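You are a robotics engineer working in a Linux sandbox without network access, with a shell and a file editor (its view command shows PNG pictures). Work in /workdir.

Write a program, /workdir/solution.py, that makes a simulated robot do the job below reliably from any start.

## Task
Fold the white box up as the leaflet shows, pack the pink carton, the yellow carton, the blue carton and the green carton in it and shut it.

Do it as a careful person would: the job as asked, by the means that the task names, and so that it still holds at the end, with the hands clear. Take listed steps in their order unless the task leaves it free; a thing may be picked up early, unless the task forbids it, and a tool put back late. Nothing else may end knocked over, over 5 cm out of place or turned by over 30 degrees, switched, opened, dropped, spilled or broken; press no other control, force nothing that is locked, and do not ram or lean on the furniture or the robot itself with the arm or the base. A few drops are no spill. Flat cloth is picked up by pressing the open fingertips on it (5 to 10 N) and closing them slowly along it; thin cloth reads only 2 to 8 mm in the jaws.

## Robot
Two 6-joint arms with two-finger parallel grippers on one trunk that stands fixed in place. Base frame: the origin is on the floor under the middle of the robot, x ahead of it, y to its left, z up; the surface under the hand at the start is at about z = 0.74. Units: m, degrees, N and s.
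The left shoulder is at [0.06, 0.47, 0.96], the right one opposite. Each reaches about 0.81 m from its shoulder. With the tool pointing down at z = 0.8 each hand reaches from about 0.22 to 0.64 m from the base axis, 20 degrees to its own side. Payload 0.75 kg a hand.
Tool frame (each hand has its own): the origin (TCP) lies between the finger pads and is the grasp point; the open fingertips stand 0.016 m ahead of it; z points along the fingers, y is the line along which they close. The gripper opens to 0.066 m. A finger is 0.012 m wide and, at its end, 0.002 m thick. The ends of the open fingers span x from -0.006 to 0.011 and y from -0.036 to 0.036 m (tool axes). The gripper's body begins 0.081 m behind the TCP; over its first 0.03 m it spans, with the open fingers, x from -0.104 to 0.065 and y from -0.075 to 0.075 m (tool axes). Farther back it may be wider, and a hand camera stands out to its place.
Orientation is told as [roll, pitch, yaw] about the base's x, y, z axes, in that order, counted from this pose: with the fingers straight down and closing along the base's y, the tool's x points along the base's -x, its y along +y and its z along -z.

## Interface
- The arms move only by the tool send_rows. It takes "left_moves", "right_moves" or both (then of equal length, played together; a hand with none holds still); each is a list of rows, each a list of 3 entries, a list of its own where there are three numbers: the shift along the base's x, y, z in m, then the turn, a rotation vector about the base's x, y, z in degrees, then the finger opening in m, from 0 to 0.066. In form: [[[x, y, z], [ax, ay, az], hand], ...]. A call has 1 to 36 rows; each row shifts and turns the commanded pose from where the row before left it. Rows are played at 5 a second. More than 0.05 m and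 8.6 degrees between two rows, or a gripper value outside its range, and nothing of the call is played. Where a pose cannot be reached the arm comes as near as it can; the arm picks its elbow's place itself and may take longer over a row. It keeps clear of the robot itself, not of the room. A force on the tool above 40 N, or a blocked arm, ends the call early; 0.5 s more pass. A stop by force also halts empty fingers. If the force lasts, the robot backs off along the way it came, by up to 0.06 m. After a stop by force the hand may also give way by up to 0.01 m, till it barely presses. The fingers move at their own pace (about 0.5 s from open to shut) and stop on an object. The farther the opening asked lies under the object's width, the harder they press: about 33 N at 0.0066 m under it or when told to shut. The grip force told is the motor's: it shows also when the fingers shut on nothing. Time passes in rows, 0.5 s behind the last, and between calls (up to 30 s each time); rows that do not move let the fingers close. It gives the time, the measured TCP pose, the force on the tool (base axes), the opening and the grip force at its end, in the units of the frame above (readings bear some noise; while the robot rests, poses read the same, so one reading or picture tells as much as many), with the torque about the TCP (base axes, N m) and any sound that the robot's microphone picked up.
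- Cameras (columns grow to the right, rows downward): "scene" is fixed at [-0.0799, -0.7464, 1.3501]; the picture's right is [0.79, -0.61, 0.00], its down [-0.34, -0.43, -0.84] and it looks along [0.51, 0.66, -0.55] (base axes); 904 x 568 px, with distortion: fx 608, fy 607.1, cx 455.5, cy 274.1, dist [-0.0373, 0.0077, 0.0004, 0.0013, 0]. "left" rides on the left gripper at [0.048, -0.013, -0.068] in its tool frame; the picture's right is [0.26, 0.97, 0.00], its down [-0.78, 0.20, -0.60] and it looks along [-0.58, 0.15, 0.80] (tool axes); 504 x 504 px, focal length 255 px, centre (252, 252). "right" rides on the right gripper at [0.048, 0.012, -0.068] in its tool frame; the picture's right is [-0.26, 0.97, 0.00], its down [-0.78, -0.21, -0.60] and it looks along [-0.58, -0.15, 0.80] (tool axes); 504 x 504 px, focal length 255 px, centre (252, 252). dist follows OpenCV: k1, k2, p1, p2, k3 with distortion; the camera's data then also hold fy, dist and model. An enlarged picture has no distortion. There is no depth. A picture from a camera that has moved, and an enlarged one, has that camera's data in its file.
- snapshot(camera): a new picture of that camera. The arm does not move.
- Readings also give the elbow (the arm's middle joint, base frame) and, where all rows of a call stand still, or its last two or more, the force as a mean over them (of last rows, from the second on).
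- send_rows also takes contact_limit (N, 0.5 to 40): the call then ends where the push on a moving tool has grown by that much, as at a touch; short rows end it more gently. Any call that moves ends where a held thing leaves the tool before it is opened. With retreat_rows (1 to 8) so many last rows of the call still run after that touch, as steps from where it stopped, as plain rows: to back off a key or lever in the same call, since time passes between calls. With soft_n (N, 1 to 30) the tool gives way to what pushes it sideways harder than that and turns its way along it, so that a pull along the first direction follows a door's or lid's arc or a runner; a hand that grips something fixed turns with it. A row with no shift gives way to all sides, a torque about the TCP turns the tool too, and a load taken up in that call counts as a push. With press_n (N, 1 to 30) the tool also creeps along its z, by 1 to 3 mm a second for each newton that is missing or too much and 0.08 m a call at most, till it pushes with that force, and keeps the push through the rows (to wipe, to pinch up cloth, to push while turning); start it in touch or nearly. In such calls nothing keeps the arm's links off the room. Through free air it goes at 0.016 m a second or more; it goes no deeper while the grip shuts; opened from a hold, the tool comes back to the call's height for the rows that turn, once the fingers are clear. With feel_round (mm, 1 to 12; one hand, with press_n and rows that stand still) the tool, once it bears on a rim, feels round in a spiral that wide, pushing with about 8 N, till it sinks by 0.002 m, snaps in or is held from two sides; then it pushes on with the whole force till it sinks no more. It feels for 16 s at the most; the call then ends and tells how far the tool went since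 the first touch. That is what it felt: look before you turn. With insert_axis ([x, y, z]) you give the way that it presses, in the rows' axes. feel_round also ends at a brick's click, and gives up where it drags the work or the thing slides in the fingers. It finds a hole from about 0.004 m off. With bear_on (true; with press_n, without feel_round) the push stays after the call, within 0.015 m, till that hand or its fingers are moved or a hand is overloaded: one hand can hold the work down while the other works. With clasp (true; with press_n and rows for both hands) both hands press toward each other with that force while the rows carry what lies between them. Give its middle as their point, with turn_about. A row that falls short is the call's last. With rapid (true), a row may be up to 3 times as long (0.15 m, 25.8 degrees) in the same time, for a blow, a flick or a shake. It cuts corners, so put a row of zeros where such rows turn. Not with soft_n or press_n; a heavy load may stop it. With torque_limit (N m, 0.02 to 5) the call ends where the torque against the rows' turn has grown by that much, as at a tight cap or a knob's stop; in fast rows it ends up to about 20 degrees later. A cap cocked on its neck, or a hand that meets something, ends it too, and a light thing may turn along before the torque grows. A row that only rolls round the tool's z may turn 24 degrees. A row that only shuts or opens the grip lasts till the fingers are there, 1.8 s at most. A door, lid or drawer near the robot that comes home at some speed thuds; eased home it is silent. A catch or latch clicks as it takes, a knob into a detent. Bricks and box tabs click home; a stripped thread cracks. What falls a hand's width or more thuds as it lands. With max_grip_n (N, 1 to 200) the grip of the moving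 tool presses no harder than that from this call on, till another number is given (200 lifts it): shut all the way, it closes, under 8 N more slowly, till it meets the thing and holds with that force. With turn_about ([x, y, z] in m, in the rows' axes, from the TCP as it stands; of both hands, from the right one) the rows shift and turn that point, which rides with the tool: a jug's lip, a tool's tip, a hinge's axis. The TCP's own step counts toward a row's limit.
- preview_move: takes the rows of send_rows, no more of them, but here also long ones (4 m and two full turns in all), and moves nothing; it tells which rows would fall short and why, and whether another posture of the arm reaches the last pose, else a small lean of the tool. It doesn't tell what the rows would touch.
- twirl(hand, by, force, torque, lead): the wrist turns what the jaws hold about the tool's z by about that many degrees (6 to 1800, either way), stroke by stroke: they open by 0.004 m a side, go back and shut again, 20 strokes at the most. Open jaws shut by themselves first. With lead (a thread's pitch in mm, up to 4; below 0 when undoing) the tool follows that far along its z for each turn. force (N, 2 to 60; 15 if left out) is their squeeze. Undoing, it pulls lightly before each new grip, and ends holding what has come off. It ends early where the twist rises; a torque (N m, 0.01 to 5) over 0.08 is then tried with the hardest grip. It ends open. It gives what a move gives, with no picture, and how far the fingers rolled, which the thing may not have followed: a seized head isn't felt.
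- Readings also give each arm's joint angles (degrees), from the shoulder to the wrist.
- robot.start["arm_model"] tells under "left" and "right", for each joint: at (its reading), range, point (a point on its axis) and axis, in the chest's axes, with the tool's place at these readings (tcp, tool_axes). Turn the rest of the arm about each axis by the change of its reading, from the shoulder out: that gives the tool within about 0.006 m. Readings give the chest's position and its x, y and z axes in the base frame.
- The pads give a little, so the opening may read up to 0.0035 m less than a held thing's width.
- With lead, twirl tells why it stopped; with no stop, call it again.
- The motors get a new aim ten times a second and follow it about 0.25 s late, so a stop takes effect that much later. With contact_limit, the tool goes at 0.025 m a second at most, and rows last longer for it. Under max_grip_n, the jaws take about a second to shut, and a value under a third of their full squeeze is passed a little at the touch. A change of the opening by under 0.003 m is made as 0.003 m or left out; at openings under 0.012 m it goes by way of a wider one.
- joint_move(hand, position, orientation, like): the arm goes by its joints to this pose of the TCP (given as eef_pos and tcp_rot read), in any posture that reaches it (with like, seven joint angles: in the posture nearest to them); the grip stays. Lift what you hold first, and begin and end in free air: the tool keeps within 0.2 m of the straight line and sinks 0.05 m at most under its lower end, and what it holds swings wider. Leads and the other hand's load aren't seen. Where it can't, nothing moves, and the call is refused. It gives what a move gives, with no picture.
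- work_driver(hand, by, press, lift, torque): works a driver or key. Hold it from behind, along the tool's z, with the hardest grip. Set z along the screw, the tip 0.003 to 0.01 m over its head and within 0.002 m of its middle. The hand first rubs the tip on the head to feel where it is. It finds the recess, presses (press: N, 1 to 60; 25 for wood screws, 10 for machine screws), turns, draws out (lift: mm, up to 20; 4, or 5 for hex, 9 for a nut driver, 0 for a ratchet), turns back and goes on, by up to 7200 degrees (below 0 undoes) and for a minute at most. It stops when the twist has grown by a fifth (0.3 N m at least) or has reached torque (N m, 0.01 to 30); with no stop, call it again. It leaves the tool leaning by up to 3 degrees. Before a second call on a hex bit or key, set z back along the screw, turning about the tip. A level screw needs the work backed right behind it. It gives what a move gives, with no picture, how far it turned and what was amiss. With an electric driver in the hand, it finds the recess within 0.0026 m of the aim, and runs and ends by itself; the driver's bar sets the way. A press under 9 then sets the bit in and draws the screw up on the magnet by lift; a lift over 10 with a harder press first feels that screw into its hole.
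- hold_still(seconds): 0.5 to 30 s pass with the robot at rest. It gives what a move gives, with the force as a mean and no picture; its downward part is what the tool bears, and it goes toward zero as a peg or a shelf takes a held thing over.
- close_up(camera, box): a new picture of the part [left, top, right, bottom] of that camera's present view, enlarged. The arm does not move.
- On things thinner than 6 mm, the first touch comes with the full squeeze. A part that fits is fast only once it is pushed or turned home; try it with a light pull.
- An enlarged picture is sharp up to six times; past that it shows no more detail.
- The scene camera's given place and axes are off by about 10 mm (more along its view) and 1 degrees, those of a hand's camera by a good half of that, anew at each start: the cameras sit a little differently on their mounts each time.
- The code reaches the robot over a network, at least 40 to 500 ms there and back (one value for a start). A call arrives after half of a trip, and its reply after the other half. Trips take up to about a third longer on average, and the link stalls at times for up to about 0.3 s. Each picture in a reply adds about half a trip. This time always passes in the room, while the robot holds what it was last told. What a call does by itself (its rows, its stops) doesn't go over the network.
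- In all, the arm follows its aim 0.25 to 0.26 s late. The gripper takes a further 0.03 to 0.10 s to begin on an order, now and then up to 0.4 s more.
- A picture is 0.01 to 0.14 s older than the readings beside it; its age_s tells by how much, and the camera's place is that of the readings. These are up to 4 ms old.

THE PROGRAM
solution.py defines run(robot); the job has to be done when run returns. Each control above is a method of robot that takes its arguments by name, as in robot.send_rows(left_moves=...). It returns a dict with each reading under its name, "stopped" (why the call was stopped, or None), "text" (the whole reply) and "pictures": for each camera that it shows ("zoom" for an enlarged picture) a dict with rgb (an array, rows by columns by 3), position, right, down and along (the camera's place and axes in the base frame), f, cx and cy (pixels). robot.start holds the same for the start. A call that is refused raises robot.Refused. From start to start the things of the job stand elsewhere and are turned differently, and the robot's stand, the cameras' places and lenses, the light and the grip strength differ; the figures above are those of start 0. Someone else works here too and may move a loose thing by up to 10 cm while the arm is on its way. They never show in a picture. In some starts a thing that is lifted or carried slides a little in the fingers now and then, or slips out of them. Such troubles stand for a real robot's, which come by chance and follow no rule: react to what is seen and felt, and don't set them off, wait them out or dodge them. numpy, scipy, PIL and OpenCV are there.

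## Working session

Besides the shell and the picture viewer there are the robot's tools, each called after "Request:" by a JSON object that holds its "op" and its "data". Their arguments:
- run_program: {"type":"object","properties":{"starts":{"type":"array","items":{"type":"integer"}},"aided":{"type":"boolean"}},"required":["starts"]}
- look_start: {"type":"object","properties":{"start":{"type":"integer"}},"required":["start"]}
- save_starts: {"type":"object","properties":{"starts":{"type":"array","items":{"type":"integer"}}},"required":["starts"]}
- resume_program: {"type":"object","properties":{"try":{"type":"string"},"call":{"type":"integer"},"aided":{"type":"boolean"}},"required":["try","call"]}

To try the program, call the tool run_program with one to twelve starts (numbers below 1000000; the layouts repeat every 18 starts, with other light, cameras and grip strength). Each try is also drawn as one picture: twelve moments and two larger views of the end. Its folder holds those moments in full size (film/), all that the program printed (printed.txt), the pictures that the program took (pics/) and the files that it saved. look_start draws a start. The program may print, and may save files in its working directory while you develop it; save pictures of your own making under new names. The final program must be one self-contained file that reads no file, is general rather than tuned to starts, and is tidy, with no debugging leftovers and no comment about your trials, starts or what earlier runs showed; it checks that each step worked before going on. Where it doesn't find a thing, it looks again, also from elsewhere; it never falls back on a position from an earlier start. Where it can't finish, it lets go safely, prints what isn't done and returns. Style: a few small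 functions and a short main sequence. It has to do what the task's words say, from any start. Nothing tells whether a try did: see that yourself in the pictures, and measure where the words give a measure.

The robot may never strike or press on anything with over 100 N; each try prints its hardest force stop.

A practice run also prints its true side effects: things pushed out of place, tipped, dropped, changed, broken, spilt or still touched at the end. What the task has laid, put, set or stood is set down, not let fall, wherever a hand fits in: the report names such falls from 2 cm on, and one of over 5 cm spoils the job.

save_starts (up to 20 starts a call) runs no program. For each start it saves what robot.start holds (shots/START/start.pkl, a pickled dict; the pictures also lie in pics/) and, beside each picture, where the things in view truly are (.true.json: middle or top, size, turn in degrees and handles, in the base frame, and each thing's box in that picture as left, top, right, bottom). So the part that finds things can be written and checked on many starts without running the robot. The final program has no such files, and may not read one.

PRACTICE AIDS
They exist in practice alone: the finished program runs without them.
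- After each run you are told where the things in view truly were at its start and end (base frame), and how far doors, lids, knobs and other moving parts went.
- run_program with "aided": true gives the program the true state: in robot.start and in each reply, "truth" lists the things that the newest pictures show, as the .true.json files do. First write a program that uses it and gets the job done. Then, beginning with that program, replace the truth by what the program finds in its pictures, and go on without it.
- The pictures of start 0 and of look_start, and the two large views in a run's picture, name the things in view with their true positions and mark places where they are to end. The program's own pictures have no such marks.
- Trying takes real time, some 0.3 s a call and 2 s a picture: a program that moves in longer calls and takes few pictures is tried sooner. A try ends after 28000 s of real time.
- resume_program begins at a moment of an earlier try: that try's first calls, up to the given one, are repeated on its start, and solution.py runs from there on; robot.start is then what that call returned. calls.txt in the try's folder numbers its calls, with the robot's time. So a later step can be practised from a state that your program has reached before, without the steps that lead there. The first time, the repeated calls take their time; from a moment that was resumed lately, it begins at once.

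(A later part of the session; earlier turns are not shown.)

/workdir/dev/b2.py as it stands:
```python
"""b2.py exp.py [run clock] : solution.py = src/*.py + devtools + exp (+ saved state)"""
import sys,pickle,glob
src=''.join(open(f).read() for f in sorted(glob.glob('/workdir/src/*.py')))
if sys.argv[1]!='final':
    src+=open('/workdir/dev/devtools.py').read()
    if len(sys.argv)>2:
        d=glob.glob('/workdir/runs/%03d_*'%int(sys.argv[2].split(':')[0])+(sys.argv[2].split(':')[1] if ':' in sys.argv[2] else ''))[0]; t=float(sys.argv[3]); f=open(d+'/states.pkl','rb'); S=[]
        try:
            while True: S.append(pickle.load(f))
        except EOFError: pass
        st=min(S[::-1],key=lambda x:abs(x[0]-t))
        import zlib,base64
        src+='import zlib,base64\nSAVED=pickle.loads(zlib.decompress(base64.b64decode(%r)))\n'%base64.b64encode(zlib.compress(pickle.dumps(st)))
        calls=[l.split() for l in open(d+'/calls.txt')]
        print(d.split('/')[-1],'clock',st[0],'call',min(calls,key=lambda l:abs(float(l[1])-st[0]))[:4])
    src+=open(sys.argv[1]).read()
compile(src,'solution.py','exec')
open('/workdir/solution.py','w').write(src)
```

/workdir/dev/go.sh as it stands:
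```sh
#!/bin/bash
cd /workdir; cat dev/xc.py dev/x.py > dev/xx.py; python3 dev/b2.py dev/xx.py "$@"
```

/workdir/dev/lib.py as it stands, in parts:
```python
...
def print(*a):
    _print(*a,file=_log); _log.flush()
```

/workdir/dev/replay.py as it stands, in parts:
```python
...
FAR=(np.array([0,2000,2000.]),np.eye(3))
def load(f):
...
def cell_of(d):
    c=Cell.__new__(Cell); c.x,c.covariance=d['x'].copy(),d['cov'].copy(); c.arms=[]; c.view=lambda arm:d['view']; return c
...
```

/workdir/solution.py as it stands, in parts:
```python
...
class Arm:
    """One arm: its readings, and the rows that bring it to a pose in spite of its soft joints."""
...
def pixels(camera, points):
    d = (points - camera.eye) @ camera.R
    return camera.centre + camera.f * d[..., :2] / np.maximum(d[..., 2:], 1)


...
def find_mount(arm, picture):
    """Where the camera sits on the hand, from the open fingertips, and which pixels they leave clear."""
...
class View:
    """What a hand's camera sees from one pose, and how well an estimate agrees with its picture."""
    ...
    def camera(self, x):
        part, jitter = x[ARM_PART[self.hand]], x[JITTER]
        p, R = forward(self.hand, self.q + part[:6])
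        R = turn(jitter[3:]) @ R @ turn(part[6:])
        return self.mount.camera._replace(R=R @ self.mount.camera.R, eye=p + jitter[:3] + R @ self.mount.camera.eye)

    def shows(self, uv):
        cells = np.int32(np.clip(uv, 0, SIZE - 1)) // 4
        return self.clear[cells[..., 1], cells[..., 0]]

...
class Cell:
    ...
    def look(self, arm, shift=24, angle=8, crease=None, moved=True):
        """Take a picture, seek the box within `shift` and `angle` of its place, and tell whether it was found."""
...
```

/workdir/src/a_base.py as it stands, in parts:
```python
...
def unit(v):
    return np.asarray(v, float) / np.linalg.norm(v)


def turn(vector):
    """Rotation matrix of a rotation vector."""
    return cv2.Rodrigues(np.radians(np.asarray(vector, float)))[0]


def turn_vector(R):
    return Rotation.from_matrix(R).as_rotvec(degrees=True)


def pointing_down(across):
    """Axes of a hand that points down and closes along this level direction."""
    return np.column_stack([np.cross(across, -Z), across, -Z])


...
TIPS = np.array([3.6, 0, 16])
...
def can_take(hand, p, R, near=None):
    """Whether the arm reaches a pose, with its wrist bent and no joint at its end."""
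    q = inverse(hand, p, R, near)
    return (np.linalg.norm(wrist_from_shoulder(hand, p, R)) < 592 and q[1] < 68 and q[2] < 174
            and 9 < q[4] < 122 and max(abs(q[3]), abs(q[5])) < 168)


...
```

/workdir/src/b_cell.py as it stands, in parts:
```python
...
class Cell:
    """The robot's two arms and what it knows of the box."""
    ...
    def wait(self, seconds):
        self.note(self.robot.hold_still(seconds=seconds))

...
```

```bash
cd /workdir && grep -l preview_move runs/*/solution.py | tr '\n' ' '; tail -n 22 runs/064_start15/solution.py | cut -c1-260; head -c 2500 runs/064_start15/log.txt; python3 dev/lg.py 057 | head -30
```

```text
runs/003_start4/solution.py runs/020_start2/solution.py runs/065_start15/solution.py     c.travel(a,Pose(c.at(0,80,110),pointing_down(c.way(1,0)),OPEN)); c.look(a,0)
    log(c.x[:9],np.sqrt(np.diag(c.covariance))[:22],c.mounts['right'].misfit)
def between(S,o,i,press=0,squeeze=0):
    d=np.array(o)-i
    return S.pose(INNER,*i,atan2(-d[1],d[0]),np.linalg.norm(d),press,0,squeeze)
def on_front(f,h): return np.array([h*cos(f)+1.5*sin(f),h*sin(f)+1.5-1.5*cos(f)])
def chain(f,w,i,reach,off=1.5):
    ways=np.array([[cos(a),sin(a)] for a in (f,f+w,f+w+i,f+w+i-90)])
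    return np.array([0,1.5])+np.array([53.5,6.5,reach,off])@ways
def cal_left(c):
    l=c.left
    for i,(p,w,tilt) in enumerate((((0,-230,170),(1,0),0),((0,-170,90),(0,1),0),((-30,-200,110),(-1,0),25),((20,-190,110),(1,0),25))):
        c.travel(l,Pose(c.at(*p),turn(c.way(1,0)*tilt)@pointing_down(c.way(*w)),OPEN)); c.look(l,30 if i==0 else 0)
def run(robot):
    c=Cell(robot); a=c.right
    for k in range(3):
        if c.x[18]>360: break
        drag(c,a,(368,-90),180)
    fold_flap(c,a,'right lid wing',95,104)
    for k in range(2):
        if np.linalg.norm(c.x[18:20]-(330,-60))<10: break
        drag(c,a,(330,-60),180)
drag [-3.2 -2.6 17. ] [-1.7  0.8  0.2]
drag [-6.5 -2.4 11.8] [-9.   9.5  0.4]
drag [-0.5  5.4  6. ] [ 1.7 -0.8 -0.1]
look1 r t1049 ok 145/161 [368.9 -87.6 738.9 176.4] err [-2.1  2.4] 0 | fw=89 wt=88 iw=91 lf=101 ls=88 lfe=90 lbe=69 llw=97 rs=90 rfe=90 rbe=72 | true fw=89.5 iw=91.0 lbe=68.5 llw=97.7 ls=89.0 rbe=71.3 rs=90.3 wt=88.2
look2 r t1053 ok 111/172 [369.1 -87.8 739.1 176.1] err [-1.9  2.2] 0 | fw=89 wt=88 iw=91 lf=101 ls=89 lfe=90 lbe=69 llw=97 rs=90 rfe=90 rbe=72 | true lbe=68.5 llw=97.7 ls=89.0 lf=101.8 rbe=71.3 rlw=0.3 rs=90.3 wt=88.2
   STOP t1054  ["row 2 (row 2: the arm would meet the robot's body; short by 0.007 m and 0.0 degrees)"]
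057_start15
look1 r t650 ok 129/187 [289 -100 738 181] e [-2.8 0.7] 1 fw=90/90 iw=125/124 lbe=69/68 lfe=90/? ls=88/90 rbe=74/72 rfe=90/? rs=90/90 wt=45/48
g4 t656 o [6.4 7.4] i [-7.6 7.2] l -1 F [-2 0 0] g 14/5 bw=-1 iw=123 wt=50 [293 -101 743] -179.0
right [-4.2 60.5] [-1.8 -1.7 12.5] 20.843082734203776
g4 t658 o [6.1 7.4] i [-7.2 7.3] l -1 F [-2 -1 0] g 13/3 wt=51 [293 -101 742] -179.0
right [-5.7 60.] [-0.2 -0.7 13.5] 28.637315635449163
g8 t660 o [5.8 7.6] i [-4.7 7.4] l -1 F [3 2 -3] g 10/6 iw=122 wt=56 [293 -101 742] -179.0
right [-5.9 59.6] [-0.2 -2.7 16.4] 34.27008934123872
g12 t663 o [5.4 8.6] i [-3.2 8.4] l -1 F [6 4 -2] g 9/11 iw=119 wt=61 [292 -101 742] -179.0
right [-6.2 59.4] [0.1 -0.3 22.2] 36.77344855056266
g18 t665 o [4.6 8.1] i [-4. 7.9] l -1 F [1 1 -3] g 9/16 [292 -101 742] -180.0
right [-6.3 59.3] [-0.5 -0.9 20.6] 39.185181037352294
g28 t667 o [4.4 8.] i [-3.8 7.8] l -1 F [1 1 -3] g 8/28 [292 -101 742] -180.0
right [-6.3 59.3] [-0.5 0.5 22.5] 41.322432432405385
g28 t670 o [4.4 7.9] i [-3.8 7.7] l -1 F [0 1 -3] g 8/28 [292 -101 742] -180.0
right [-6.4 59.3] [0.1 -1.2 21.] 44.15314114431896
home t670 o [4.4 7.9] i [-3.8 7.7] l -1 F [0 1 -3] g 8/28 lfe=90 [292 -101 742] -180.0
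open t671 o [15.3 7.6] i [-15.1 7.1] l -1 F [-2 -1 -1] g 30/1 iw=97 ls=88 rs=88 wt=70 [292 -101 742] -180.0
rup t672 o [15.3 7.7] i [-15.1 7.2] l -1 F [-3 -1 -1] g 30/1 fw=88 iw=101 rfe=90 wt=56 [293 -93 742] -179.0
up t675 o [13.4 109.1] i [-25.2 109.9] l 1 F [-1 -1 -2] g 39/1 bw=1 fw=87 iw=98 l=1 wt=46 [311 -91 813] 179.0
```

```bash
cd /workdir && grep -n -B8 -A12 "preview_move" runs/065_start15/solution.py | tail -32 | cut -c1-240; head -c 1800 runs/065_start15/log.txt; tail -n 30 runs/056_start15/solution.py | cut -c1-240 | tail -18; tail -n 12 runs/057_start15/solution.py | cut -c1-240
```

```text
1067-    # where does the platform begin, for several hand poses
1068-    p0,R0=a.aim
1069-    for tag,R,gap in (('jaws x cam+y',pointing_down(-X),66),('jaws x cam-y',pointing_down(X),66),('jaws x shut',pointing_down(X),0),('jaws y cam out',pointing_down(Y),66),('jaws 45',pointing_down(unit([1,1,0])),66),('jaws -45',pointing
1070-        res=[]
1071-        for y,z in ((-300,745),(-120,745),(-120,800),(-120,850)):
1072-            lo,hi=120,330
1073-            for _ in range(6):
1074-                m=(lo+hi)/2; up=np.array([350,y,z])-R@TIPS
1075:                r=c.robot.preview_move(right_moves=[[((up-p0)/1000).tolist(),turn_vector(R@R0.T).tolist(),gap/1000],[[(m-350)/1000,0,0],[0,0,0],gap/1000]])
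1076-                if "robot's body" in r['text']: lo=m
1077-                else: hi=m
1078-            res.append(round(hi))
1079-        log(tag,res)
1080-    log(r['text'][:300])
1081-def run(robot):
1082-    c=Cell(robot); a=c.right
1083-    for k in range(3):
1084-        if c.at(92,222)[0]>280: break
1085-        drag(c,a,(385,-90),182,(0,60))
1086-    fold_flap(c,a,'right lid wing',95,104)
1087-    for k in range(2):
drag [-1.3 -2.5 18.3] [ 2.5 -3.2  0.2]
drag [-5.8 -2.8 10.5] [-6.6  3.3  0.3]
drag [-7.6 -1.4 12.5] [-3.1  3.9 -0.3]
drag [-1.4  4.2 10.2] [-2.4  3.2 -0.1]
look1 r t1060 ok 145/163 [381.9 -83.5 738.9 177.9] err [-3.1  1.5] 1 | fw=90 wt=88 iw=91 lf=101 ls=89 lfe=90 lbe=69 llw=97 rs=90 rfe=90 rbe=72 | true fw=89.5 iw=91.0 lbe=68.5 lfe=89.6 ls=89.0 rbe=71.3 rs=90.3 wt=88.2
look2 r t1063 ok 106/141 [382.1 -83.6 739.  177.8] err [-2.9  1.4] 1 | fw=90 wt=88 iw=91 lf=100 ls=89 lfe=90 lbe=69 llw=97 rs=90 rfe=90 rbe=72 | true lbe=68.5 llw=97.7 ls=89.0 lf=101.8 rbe=71.3 rlw=0.3 rs=90.3
P14    t1065 o [48.5  0.6] i [-17.3   3.9] l 2.9 F [ 0  2 23] g 65.9/0 0.3
peel   t1069 o [22.2 37. ] i [-10.    4.7] l -45.1 F [4 0 6] g 45.6/0 0.0
look3 r t1077 ok 204/229 [381.5 -85.  739.1 178. ] err [-2.5  1. ] 1 | fw=89 wt=88 iw=91 lf=100 ls=89 lfe=90 lbe=69 llw=98 rs=90 rfe=90 rbe=72 rlw=19 | true lbe=68.5 llw=97.7 ls=89.0 lf=101.8 rbe=71.3 rs=90.3 wt=88.2
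look4 r t1080 ok 141/225 [382.  -85.5 739.2 177.5] err [-2.   0.5] 1 | fw=89 wt=88 iw=91 lf=102 ls=89 lfe=90 lbe=69 llw=97 rs=90 rfe=90 rbe=72 rlw=18 | true lbe=68.5 llw=97.7 ls=89.0 lf=101.8 rbe=71.3 rs=90.3
P26    t1084 o [48.4  0.6] i [-16.3   3.6] l 2.7 F [-4  1 26] g 64.7/0 0.0
peel   t1088 o [24.8 38.6] i [-8.5  4.6] l -45.6 F [ 3 -1 21] g 47.6/4 57.7
   STOP t1091 stopped in row 1 (right hand): the held thing left the tool; the commanded  []
look5 r t1096 ok 202/232 [387.4 -80.1 739.2 179.7] err [-1.6  1.9] 1 | fw=89 wt=88 iw=91 lf=102 ls=89 lfe=90 lbe=69 llw=98 rs=89 rfe=90 rbe=72 rlw=15 | true lbe=68.5 llw=97.6 ls=89.1 lf=101.8 rbe=71.3 rlw=25.6 rs=90.3 wt=88.2
look6 r t1099 FAIL 112/202 [387.5 -79.3 739.1 179.9] err [-1.5  2.7] 1 | fw=89 wt=88 iw=91 lf=101 ls=89 lfe=90 lbe=69 llw=98 rs=89 rfe=90 rbe=71 rlw=16 | true lbe=68.5 llw=def between(S,o,i,press=0,squeeze=0):
    d=np.array(o)-i
    return S.pose(INNER,*i,atan2(-d[1],d[0]),np.linalg.norm(d),press,0,squeeze)
def on_front(f,h): return np.array([h*cos(f)+1.5*sin(f),h*sin(f)+1.5-1.5*cos(f)])
def chain(f,w,i,reach,off=1.5):
    ways=np.array([[cos(a),sin(a)] for a in (f,f+w,f+w+i,f+w+i-90)])
    return np.array([0,1.5])+np.array([53.5,6.5,reach,off])@ways
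def cal_left(c):
    l=c.left
    for i,(p,w,tilt) in enumerate((((0,-230,170),(1,0),0),((0,-170,90),(0,1),0),((-30,-200,110),(-1,0),25),((20,-190,110),(1,0),25))):
        c.travel(l,Pose(c.at(*p),turn(c.way(1,0)*tilt)@pointing_down(c.way(*w)),OPEN)); c.look(l,30 if i==0 else 0)
def run(robot):
    c=Cell(robot); a=c.right; l=c.left; B=[250,150,700,430]
    S=Section(c,l,(-52,-81.5),(0,-1),1)
    press_tabs_home(c,S); peek(c,l,S,'home',B)
    c.move(l,[l.goal()._replace(gap=30)]*3); peek(c,l,S,'open')
    c.move(a,[a.goal()._replace(p=a.goal().p+Z*40,press=np.zeros(3))]); peek(c,l,S,'rup')
    c.move(l,[S.pose(MIDDLE,-4,100,0,40)]); peek(c,l,S,'up',B)
    return np.array([0,1.5])+np.array([53.5,6.5,reach,off])@ways
def cal_left(c):
    l=c.left
    for i,(p,w,tilt) in enumerate((((0,-230,170),(1,0),0),((0,-170,90),(0,1),0),((-30,-200,110),(-1,0),25),((20,-190,110),(1,0),25))):
        c.travel(l,Pose(c.at(*p),turn(c.way(1,0)*tilt)@pointing_down(c.way(*w)),OPEN)); c.look(l,30 if i==0 else 0)
def run(robot):
    c=Cell(robot); a=c.right; l=c.left; B=[250,150,700,430]
    S=Section(c,l,(-52,-81.5),(0,-1),1)
    press_tabs_home(c,S); peek(c,l,S,'home',B)
    c.move(l,[l.goal()._replace(gap=30)]*3); peek(c,l,S,'open')
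    c.move(a,[a.goal()._replace(p=a.goal().p+Z*40,press=np.zeros(3))]); peek(c,l,S,'rup')
    c.move(l,[S.pose(MIDDLE,-4,100,0,40)]); peek(c,l,S,'up',B)
```

```bash
cd /workdir && cat > dev/x.py <<'E'
def run(robot):
    c=Cell(robot); rng=np.random.default_rng(int(abs(c.right.q[0])*100)); out=[]
    for gap in (66,0):
        robot.send_rows(right_moves=[[[0,0,0],[0,0,0],gap/1000]]*3); c.wait(.5); a=c.right; p0,R0=a.aim
        n=0
        while n<55:
            R=turn(unit([*rng.normal(size=2),0])*rng.choice([0,10,20,35]))@pointing_down(turn(Z*rng.uniform(-130,130))@Y)
            y,z=rng.uniform(-350,-50),rng.choice([742,742,775,797,830,870,900])
            if not all(can_take('right',np.array([x,y,z]),R) for x in (350,220)): continue
            n+=1; lo,hi=130,330
            for _ in range(7):
                m=(lo+hi)/2; up=np.array([350,y,z])-R@TIPS
                r=robot.preview_move(right_moves=[[((up-p0)/1000).tolist(),turn_vector(R@R0.T).tolist(),gap/1000],[[(m-350)/1000,0,0],[0,0,0],gap/1000]])
                if "robot's body" in r['text']: lo=m
                else: hi=m
            out.append((gap,R,y,z,(lo+hi)/2))
    pickle.dump(out,open('probe.pkl','wb'))
E
dev/go.sh
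```

```text
(no output)
```

Request:
{"op": "run_program", "data": {"starts": [7,12], "aided": true}}

```text
start 7: the program ran to its end; ended at 221 s after 775 calls; force stops 0; side effects: none; picture: runs/075_start7/film.png
truly, at the start (base frame, m): white box middle [0.288, -0.178, 0.741], turned -165.0 degrees; pink carton middle [0.294, 0.178, 0.76], turned -41.0 degrees; white box inside top [0.289, -0.18, 0.743], turned -165.0 degrees; yellow carton middle [0.378, 0.19, 0.76], turned -51.0 degrees; blue carton middle [0.391, 0.274, 0.76], turned -48.0 degrees; green carton middle [0.474, 0.286, 0.76], turned -38.0 degrees; white box left front ear middle [0.379, -0.042, 0.741], turned to -0.0 degrees (shut 90.0, open 0.0); white box front wall middle [0.26, -0.073, 0.741], turned to -0.0 degrees (shut 90.0, open 0.0); white box wall top middle [0.253, -0.044, 0.741], turned to -0.0 degrees (shut 90.0, open 0.0); white box left side middle [0.407, -0.146, 0.741], turned to 0.0 degrees (shut 90.0, open 0.0); order board middle [0.377, 0.225, 0.744], turned -45.0 degrees; white box inner wall middle [0.245, -0.016, 0.741], turned to -0.0 degrees (shut 90.0, open 0.0); white box left back ear middle [0.435, -0.25, 0.741], turned to 0.0 degrees (shut 90.0, open 0.0); white box back wall middle [0.316, -0.283, 0.741], turned to -0.0 degrees (shut 90.0, open 0.0); box leaflet middle [0.582, -0.233, 0.873], turned -90.0 degrees; white box left lid wing middle [0.452, -0.356, 0.741], turned to 0.0 degrees (shut 90.0, open 0.0)
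truly, at the end (base frame, m): white box middle [0.288, -0.178, 0.741], turned -165.0 degrees; pink carton middle [0.294, 0.178, 0.76], turned -41.0 degrees; white box inside top [0.289, -0.18, 0.743], turned -165.0 degrees; yellow carton middle [0.378, 0.19, 0.76], turned -51.0 degrees; blue carton middle [0.391, 0.274, 0.76], turned -48.0 degrees; green carton middle [0.474, 0.286, 0.76], turned -38.0 degrees; white box left front ear middle [0.379, -0.042, 0.741], turned to -0.0 degrees (shut 90.0, open 0.0); white box front wall middle [0.26, -0.073, 0.741], turned to -0.0 degrees (shut 90.0, open 0.0); order board middle [0.377, 0.225, 0.744], turned -45.0 degrees; white box wall top middle [0.253, -0.044, 0.741], turned to -0.0 degrees (shut 90.0, open 0.0); white box left side middle [0.407, -0.146, 0.741], turned to 0.0 degrees (shut 90.0, open 0.0); white box inner wall middle [0.245, -0.016, 0.741], turned to -0.0 degrees (shut 90.0, open 0.0); white box left back ear middle [0.435, -0.25, 0.741], turned to 0.0 degrees (shut 90.0, open 0.0); white box back wall middle [0.316, -0.283, 0.741], turned to -0.0 degrees (shut 90.0, open 0.0); box leaflet middle [0.582, -0.233, 0.873], turned -90.0 degrees; white box left lid wing middle [0.452, -0.356, 0.741], turned to 0.0 degrees (shut 90.0, open 0.0)
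truly, parts that move: white box left front ear turns from 90 (shut) to 0 (open) degrees: -0 at the start, -0 to -0 on the way, -0 at the end; white box front wall turns from 90 (shut) to 0 (open) degrees: -0 at the start, -0 to -0 on the way, -0 at the end; white box wall top turns from 90 (shut) to 0 (open) degrees: -0 at the start, -0 to -0 on the way, -0 at the end; white box left side turns from 90 (shut) to 0 (open) degrees: 0 at the start, 0 to 0 on the way, 0 at the end; white box inner wall turns from 90 (shut) to 0 (open) degrees: -0 at the start, -0 to -0 on the way, -0 at the end; white box left back ear turns from 90 (shut) to 0 (open) degrees: 0 at the start, 0 to 0 on the way, 0 at the end; white box back wall turns from 90 (shut) to 0 (open) degrees: -0 at the start, -0 to -0 on the way, -0 at the end; white box left lid wing turns from 90 (shut) to 0 (open) degrees: 0 at the start, 0 to 0 on the way, 0 at the end

start 12: the program ran to its end; ended at 87 s after 775 calls; force stops 0; side effects: none; picture: runs/075_start12/film.png
truly, at the start (base frame, m): white box middle [0.391, -0.272, 0.741], turned -170.0 degrees; pink carton middle [0.608, 0.052, 0.76], turned 94.0 degrees; white box inside top [0.391, -0.274, 0.743], turned -170.0 degrees; yellow carton middle [0.54, 0.103, 0.76], turned 84.0 degrees; blue carton middle [0.472, 0.053, 0.76], turned 87.0 degrees; green carton middle [0.404, 0.103, 0.76], turned 97.0 degrees; white box right side middle [0.27, -0.294, 0.741], turned to 0.0 degrees (shut 90.0, open 0.0); white box front wall middle [0.372, -0.166, 0.741], turned to -0.0 degrees (shut 90.0, open 0.0); white box wall top middle [0.366, -0.136, 0.741], turned to -0.0 degrees (shut 90.0, open 0.0); white box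 back wall middle [0.41, -0.379, 0.741], turned to -0.0 degrees (shut 90.0, open 0.0); white box right front ear middle [0.251, -0.188, 0.741], turned to -0.0 degrees (shut 90.0, open 0.0); white box left side middle [0.512, -0.25, 0.741], turned to 0.0 degrees (shut 90.0, open 0.0); white box inner wall middle [0.361, -0.107, 0.741], turned to -0.0 degrees (shut 90.0, open 0.0); white box right back ear middle [0.289, -0.4, 0.741], turned to 0.0 degrees (shut 90.0, open 0.0); white box left front ear middle [0.493, -0.144, 0.741], turned to -0.0 degrees (shut 90.0, open 0.0); white box left back ear middle [0.531, -0.356, 0.741], turned to 0.0 degrees (shut 90.0, open 0.0)
truly, at the end (base frame, m): white box middle [0.391, -0.272, 0.741], turned -170.0 degrees; pink carton middle [0.608, 0.052, 0.76], turned 94.0 degrees; white box inside top [0.391, -0.274, 0.743], turned -170.0 degrees; yellow carton middle [0.54, 0.103, 0.76], turned 84.0 degrees; blue carton middle [0.472, 0.053, 0.76], turned 87.0 degrees; green carton middle [0.404, 0.103, 0.76], turned 97.0 degrees; white box right side middle [0.27, -0.294, 0.741], turned to 0.0 degrees (shut 90.0, open 0.0); white box front wall middle [0.372, -0.166, 0.741], turned to -0.0 degrees (shut 90.0, open 0.0); white box wall top middle [0.366, -0.136, 0.741], turned to -0.0 degrees (shut 90.0, open 0.0); white box back wall middle [0.41, -0.379, 0.741], turned to -0.0 degrees (shut 90.0, open 0.0); white box right front ear middle [0.251, -0.188, 0.741], turned to -0.0 degrees (shut 90.0, open 0.0); white box left side middle [0.512, -0.25, 0.741], turned to 0.0 degrees (shut 90.0, open 0.0); white box inner wall middle [0.361, -0.107, 0.741], turned to -0.0 degrees (shut 90.0, open 0.0); white box right back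 ear middle [0.289, -0.4, 0.741], turned to 0.0 degrees (shut 90.0, open 0.0); white box left front ear middle [0.493, -0.144, 0.741], turned to -0.0 degrees (shut 90.0, open 0.0); white box left back ear middle [0.531, -0.356, 0.741], turned to 0.0 degrees (shut 90.0, open 0.0)
truly, parts that move: white box right side turns from 90 (shut) to 0 (open) degrees: 0 at the start, 0 to 0 on the way, 0 at the end; white box front wall turns from 90 (shut) to 0 (open) degrees: -0 at the start, -0 to -0 on the way, -0 at the end; white box wall top turns from 90 (shut) to 0 (open) degrees: -0 at the start, -0 to -0 on the way, -0 at the end; white box back wall turns from 90 (shut) to 0 (open) degrees: -0 at the start, -0 to -0 on the way, -0 at the end; white box right front ear turns from 90 (shut) to 0 (open) degrees: -0 at the start, -0 to -0 on the way, -0 at the end; white box left side turns from 90 (shut) to 0 (open) degrees: 0 at the start, 0 to 0 on the way, 0 at the end; white box inner wall turns from 90 (shut) to 0 (open) degrees: -0 at the start, -0 to -0 on the way, -0 at the end; white box right back ear turns from 90 (shut) to 0 (open) degrees: 0 at the start, 0 to 0 on the way, 0 at the end
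```

```bash
cd /workdir && cat > dev/an14.py <<'E'
import sys; sys.path.insert(0,'/workdir/dev')
from replay import *
D=[d for s in (7,12) for d in pickle.load(open('runs/075_start%d/probe.pkl'%s,'rb'))]
gap=np.array([d[0] for d in D]); R=np.array([d[1] for d in D]); z=np.array([d[3] for d in D]); lim=np.array([d[4] for d in D]); S=np.arange(len(D))>=110
def model(P,n):
    top=P[0]; out=np.full(len(D),131.)
    for x,y,g,b,r in P[1:].reshape(n,5):
        for k in (1,-1):
            c=np.einsum('nij,nj->ni',R,np.stack([0*gap+x,k*(y+g*gap/2),0*gap-b],1)); dz=np.maximum(0,z+c[:,2]-top)
            out=np.maximum(out,178-c[:,0]+np.sqrt(np.maximum(r*r-dz*dz,0))-3*np.maximum(dz-r,0))
    return out
rng=np.random.default_rng(0)
for n in (2,3,4):
    best=None
    for t in range(40):
        P=np.r_[830,np.array([[rng.uniform(-70,50),rng.uniform(0,40),rng.uniform(0,1),rng.uniform(10,140),rng.uniform(20,60)] for _ in range(n)]).ravel()]
        f=least_squares(lambda P:model(P,n)-lim,P,loss='soft_l1',f_scale=2,max_nfev=60)
        if best is None or f.cost<best.cost: best=f
    e=best.fun; print(n,'top %.0f'%best.x[0],best.x[1:].reshape(n,5).round(1).tolist(),'rms %.1f'%e.std(),np.percentile(e,[0,2,10,90,98,100]),e[S].mean()-e[~S].mean())
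for i in np.argsort(lim)[::-1]:
    if z[i]<800 and R[i][2,2]<-.999: print(gap[i],int(z[i]),'jawx %.2f camx %.2f'%(R[i][0,1],R[i][0,0]),'%.0f'%lim[i],end=' | ')
E
python3 dev/an14.py
```

```text
2 top 845 [[-3.4, -0.0, -0.9, 37.2, 23.5], [-10.0, 31.6, -2.0, 111.6, 42.0]] rms 19.4 [-32.9 -20.5  -6.9   5.4  23.8 172.6] -1.0988714205896934
3 top 843 [[-4.1, 0.2, 1.1, 67.4, 29.9], [-7.7, -0.0, -0.8, 26.6, 18.6], [-10.3, 33.9, 0.0, 109.0, 40.5]] rms 18.9 [-27.9 -17.6  -3.3   4.5  21.4 171.1] -1.5074087649291537
4 top 842 [[-11.6, 34.1, -2.1, 108.5, 40.4], [-5.3, -0.0, 0.9, 31.8, 21.6], [22.0, -0.0, 0.1, 98.9, 27.2], [14.0, 14.4, 1.1, 63.8, 8.4]] rms 19.0 [-34.3 -15.7  -4.1   3.8  23.2 171.9] -1.4170612603627317
66 742 jawx -0.99 camx 0.14 254 | 66 742 jawx 0.99 camx 0.15 254 | 66 742 jawx 0.98 camx -0.20 253 | 66 742 jawx 1.00 camx -0.06 251 | 66 742 jawx -0.94 camx -0.35 250 | 66 742 jawx 0.91 camx -0.42 246 | 66 775 jawx -0.87 camx -0.50 239 | 0 742 jawx -0.72 camx -0.69 239 | 66 742 jawx 0.70 camx -0.72 237 | 66 742 jawx -0.17 camx -0.99 235 | 66 775 jawx 0.71 camx -0.71 232 | 66 742 jawx 0.18 camx -0.98 231 | 66 742 jawx 0.49 camx -0.87 225 | 66 797 jawx -0.56 camx -0.83 217 | 66 797 jawx 0.56 camx -0.83 215 | 0 775 jawx -0.92 camx -0.40 209 | 0 775 jawx -0.94 camx 0.34 209 | 0 775 jawx 0.59 camx -0.81 207 | 66 797 jawx -0.34 camx -0.94 206 | 0 775 jawx 0.99 camx -0.16 204 | 0 797 jawx -0.87 camx 0.49 204 | 66 775 jawx -0.03 camx -1.00 201 | 0 797 jawx 1.00 camx -0.06 195 | 0 797 jawx 0.04 camx -1.00 190 | 
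```

```bash
cd /workdir && cat > dev/an14.py <<'E'
import sys; sys.path.insert(0,'/workdir/dev')
from replay import *
D=[d for s in (7,12) for d in pickle.load(open('runs/075_start%d/probe.pkl'%s,'rb'))]
gap=np.array([d[0] for d in D]); R=np.array([d[1] for d in D]); z=np.array([d[3] for d in D]); lim=np.array([d[4] for d in D]); y=np.array([d[2] for d in D])
for zz in sorted(set(z)): print(zz,np.sort(lim[z==zz]).round().astype(int))
def model(P,n):
    top=P[0]; out=np.full(len(D),131.)
    for x,yy,g,b,r in P[1:].reshape(n,5):
        for k in (1,-1):
            c=np.einsum('nij,nj->ni',R,np.stack([0*gap+x,k*(yy+g*gap/2),0*gap-b],1)); dz=np.maximum(0,z+c[:,2]-top)
            out=np.maximum(out,178-c[:,0]+np.sqrt(np.maximum(r*r-dz*dz,0))-2*np.maximum(dz-r,0))
    return out
rng=np.random.default_rng(0)
for n in (2,3,4):
    best=None
    for t in range(40):
        P=np.r_[830,np.array([[rng.uniform(-30,30),rng.uniform(0,30),rng.uniform(0,1),10+130*(j+rng.uniform())/n,rng.uniform(15,50)] for j in range(n)]).ravel()]
        f=least_squares(lambda P:(model(P,n)-lim),P,loss='cauchy',f_scale=3,max_nfev=80,bounds=(np.r_[800,[-110,0,0,-5,5]*n],np.r_[870,[70,60,1.2,200,90]*n]))
        if best is None or f.cost<best.cost: best=f
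    e=best.fun; print(n,'top %.0f'%best.x[0],best.x[1:].reshape(n,5).round(1).tolist(),np.percentile(e,[0,2,10,25,75,90,98,100]))
for i in np.flatnonzero(abs(e)>9): print(gap[i],int(z[i]),int(y[i]),'x',R[i][:,0],'z',R[i][:,2],'%.0f %.0f'%(lim[i],e[i]))
E
python3 dev/an14.py
```

```text
742 [131 131 171 187 201 206 209 209 210 210 212 214 214 214 215 217 217 218 218 218 221 223 225 229 229 231 232 235 237 239 240 242 242 243 246 246 246 248 248 250 251 253 253 254 254 256 256 259 260
 262 264 265 268 270 275 276 279 298]
775 [182 184 187 192 196 201 201 204 206 207 207 209 209 215 218 221 223 226 228 232 239 240 243 243 245 278 278 281 314]
797 [131 182 190 192 195 196 198 203 203 204 206 207 207 207 207 207 207 209 209 212 212 212 214 214 215 217 218 220 221 242 245 253 256 271 289]
830 [171 179 179 181 181 181 181 182 182 182 182 184 189 190 190 204 209 209 210 212 212 212 214 218 218]
870 [131 131 131 131 131 131 131 131 131 131 131 131 131 131 131 131 131 131 131 131 131 131 131 131 131 131 131 131 131 131 131 131 131 131 131 131 131 131]
900 [131 131 131 131 131 131 131 131 131 131 131 131 131 131 131 131 131 131 131 131 131 131 131 131 131 131 131 131 131 131 131 131 131 131 131]
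2 top 843 [[-3.2, 0.0, 0.9, 35.7, 23.2], [-8.1, 38.0, 0.0, 106.4, 36.8]] [-34.8 -20.1  -7.   -1.2   1.4   6.6  31.3 167.8]
3 top 838 [[0.3, 0.0, 1.0, 16.1, 9.3], [-3.8, 0.1, 1.1, 61.1, 29.2], [-7.9, 40.2, 0.0, 104.0, 36.0]] [-43.3 -18.7  -3.3  -1.    1.    3.9  27.6 166.9]
4 top 837 [[0.4, 0.0, 1.0, 15.6, 9.0], [-3.9, 0.5, 1.1, 59.8, 28.1], [1.2, 60.0, 0.0, 97.9, 15.1], [-19.7, 0.0, 0.0, 127.9, 69.9]] [-29.6 -11.6  -3.2  -0.8   0.9   3.8  28.  188.7]
66 830 -193 x [-0.1 -1.  -0.2] z [-0.2  0.3 -0.9] 209 -14
66 742 -218 x [0.5 0.7 0.5] z [ 0.5  0.3 -0.8] 131 189
66 870 -212 x [-0.8 -0.7  0. ] z [ 0.4 -0.4 -0.8] 131 39
66 742 -326 x [-0.2  1.  -0.2] z [ 0.3 -0.2 -0.9] 131 149
66 742 -268 x [-0.9 -0.2  0.3] z [-0.2 -0.5 -0.8] 218 -12
66 742 -268 x [-1.  -0.2  0. ] z [ 0.  0. -1.] 235 -15
66 830 -225 x [0.2 1.  0. ] z [-0.2  0.1 -1. ] 210 -12
66 742 -267 x [-0.8  0.2 -0.6] z [ 0.5 -0.2 -0.8] 275 23
0 742 -289 x [ 0.3  0.9 -0.2] z [-0.3 -0.1 -0.9] 187 19
0 870 -264 x [ 0.5 -0.9  0.2] z [ 0.6  0.2 -0.8] 131 12
0 742 -281 x [0.4 0.9 0.2] z [-0.2  0.3 -0.9] 215 12
66 830 -247 x [ 0.4  0.9 -0.1] z [-0.2 -0.  -1. ] 212 -13
66 870 -176 x [-0.7 -0.7 -0.2] z [ 0.3  0.  -0.9] 131 16
66 742 -139 x [-1.   0.2  0. ] z [ 0.  0. -1.] 231 -10
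66 870 -113 x [-0.5 -0.8 -0.1] z [ 0.2  0.  -1. ] 131 9
66 742 -78 x [-0.8  0.4 -0.3] z [ 0.3 -0.2 -0.9] 248 10
0 797 -227 x [ 0.5  0.8 -0.3] z [ 0.3 -0.5 -0.8] 131 136
0 830 -81 x [-0.4 -0.9  0.2] z [ 0.4 -0.4 -0.8] 189 31
0 742 -146 x [ 0.5  0.9 -0.1] z [-0.2 -0.  -1. ] 209 18
0 797 -346 x [ 0.6 -0.7 -0.2] z [ 0.1  0.3 -0.9] 242 -30
0 797 -268 x [0.4 0.7 0.6] z [ 0.2  0.5 -0.8] 271 -9
```

```bash
cd /workdir && tail -n 14 runs/061_start7/solution.py | cut -c1-250; cat > dev/an15.py <<'E'
import sys; sys.path.insert(0,'/workdir/dev')
from replay import *
def surveyed(s):
    S=pickle.load(open('shots/%d/start.pkl'%s,'rb')); A={h:Arm(h,S) for h in ('left','right')}; M={h:find_mount(A[h],S['pictures'][h]) for h in A}; V=[]; c=None
    def add(h,q,pic,*a,**k):
        v=View(h,q,M[h],c.x,FAR,pic); c.view=lambda arm:v; ok=c.look(None,*a,**k) if a else None; V.append(v); return ok
    for i in (1,2,3,4):
        d=load('runs/061_start%d/look%02d.pkl'%(s,i))
        if c is None: c=cell_of(d); add('right',A['right'].q,S['pictures']['right'],160,180)
        add('right',d['q'],{'rgb':d['view'].rgb},30,8,moved=False)
    for d in pickle.load(open('runs/061_start%d/shots.pkl'%s,'rb')):
        ok=add(d['hand'],d['q'],{'rgb':cv2.imdecode(d['pic']['rgb'],1)},40,10,moved=False); print(d['hand'][0],ok,end=' ')
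    add('left',A['left'].q,S['pictures']['left'])
    return c,V,d['truth']
if __name__=='__main__':
  G=np.stack(np.meshgrid(np.arange(760,140,-4.),np.arange(420,-760,-4.),indexing='ij'),-1); rows=[]
  for s in map(int,sys.argv[1:]):
    c,V,_=surveyed(s); ims=[]
    for v in V:
        cam=v.camera(c.x); P=np.insert(G,2,740,-1); uv=np.float32(pixels(cam,P)); ok=v.shows(uv)&((P-cam.eye)@cam.R[:,2]>20)
        ims.append(cv2.remap(v.rgb[...,::-1].copy(),uv[...,0],uv[...,1],1)*ok[...,None])
    ims+=[ims[0]*0]*(12-len(ims)); rows+=[np.hstack(ims[:6]),np.hstack(ims[6:12])]
  cv2.imwrite('pics/s.png',np.vstack(rows))
E
python3 dev/an15.py 7 12 14
```

```text
    c=Cell(robot); l=c.left; out=[]
    def shot(a):
        r=robot.snapshot(camera=a.hand); p=dict(r['pictures'][a.hand]); p['rgb']=cv2.imencode('.png',p['rgb'])[1]
        out.append(dict(hand=a.hand,q=a.q.copy(),pic=p,truth=r['truth'])); note(r)
    survey(c)
    c.travel(c.right,Pose(np.array([330,-200,960.]),turn(Y*-15)@pointing_down(Y),OPEN)); shot(c.right)
    c.travel(c.right,Pose(np.array([300,-330,960.]),pointing_down(Y),OPEN)); shot(c.right)
    c.travel(l,Pose(np.array([420,200,980.]),turn(Y*15)@pointing_down(Y),OPEN)); shot(l)
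    for n in ('pink carton','green carton'):
        if n in TRUTH:
            p=np.array(TRUTH[n]['centre'])*1e3; d=unit((p-SHOULDER['left'])*[1,1,0]); far=np.linalg.norm((p-SHOULDER['left'])[:2])
            R=turn(np.cross(Z,d)*-np.clip((far-480)/5,0,35))@pointing_down(np.cross(Z,d))
            c.travel(l,Pose(p-R[:,2]*110,R,OPEN)); shot(l)
    pickle.dump(out,open('shots.pkl','wb'))
r True r True l True l True l False r True r True l True l False l False r True r True l False l True l False 
```

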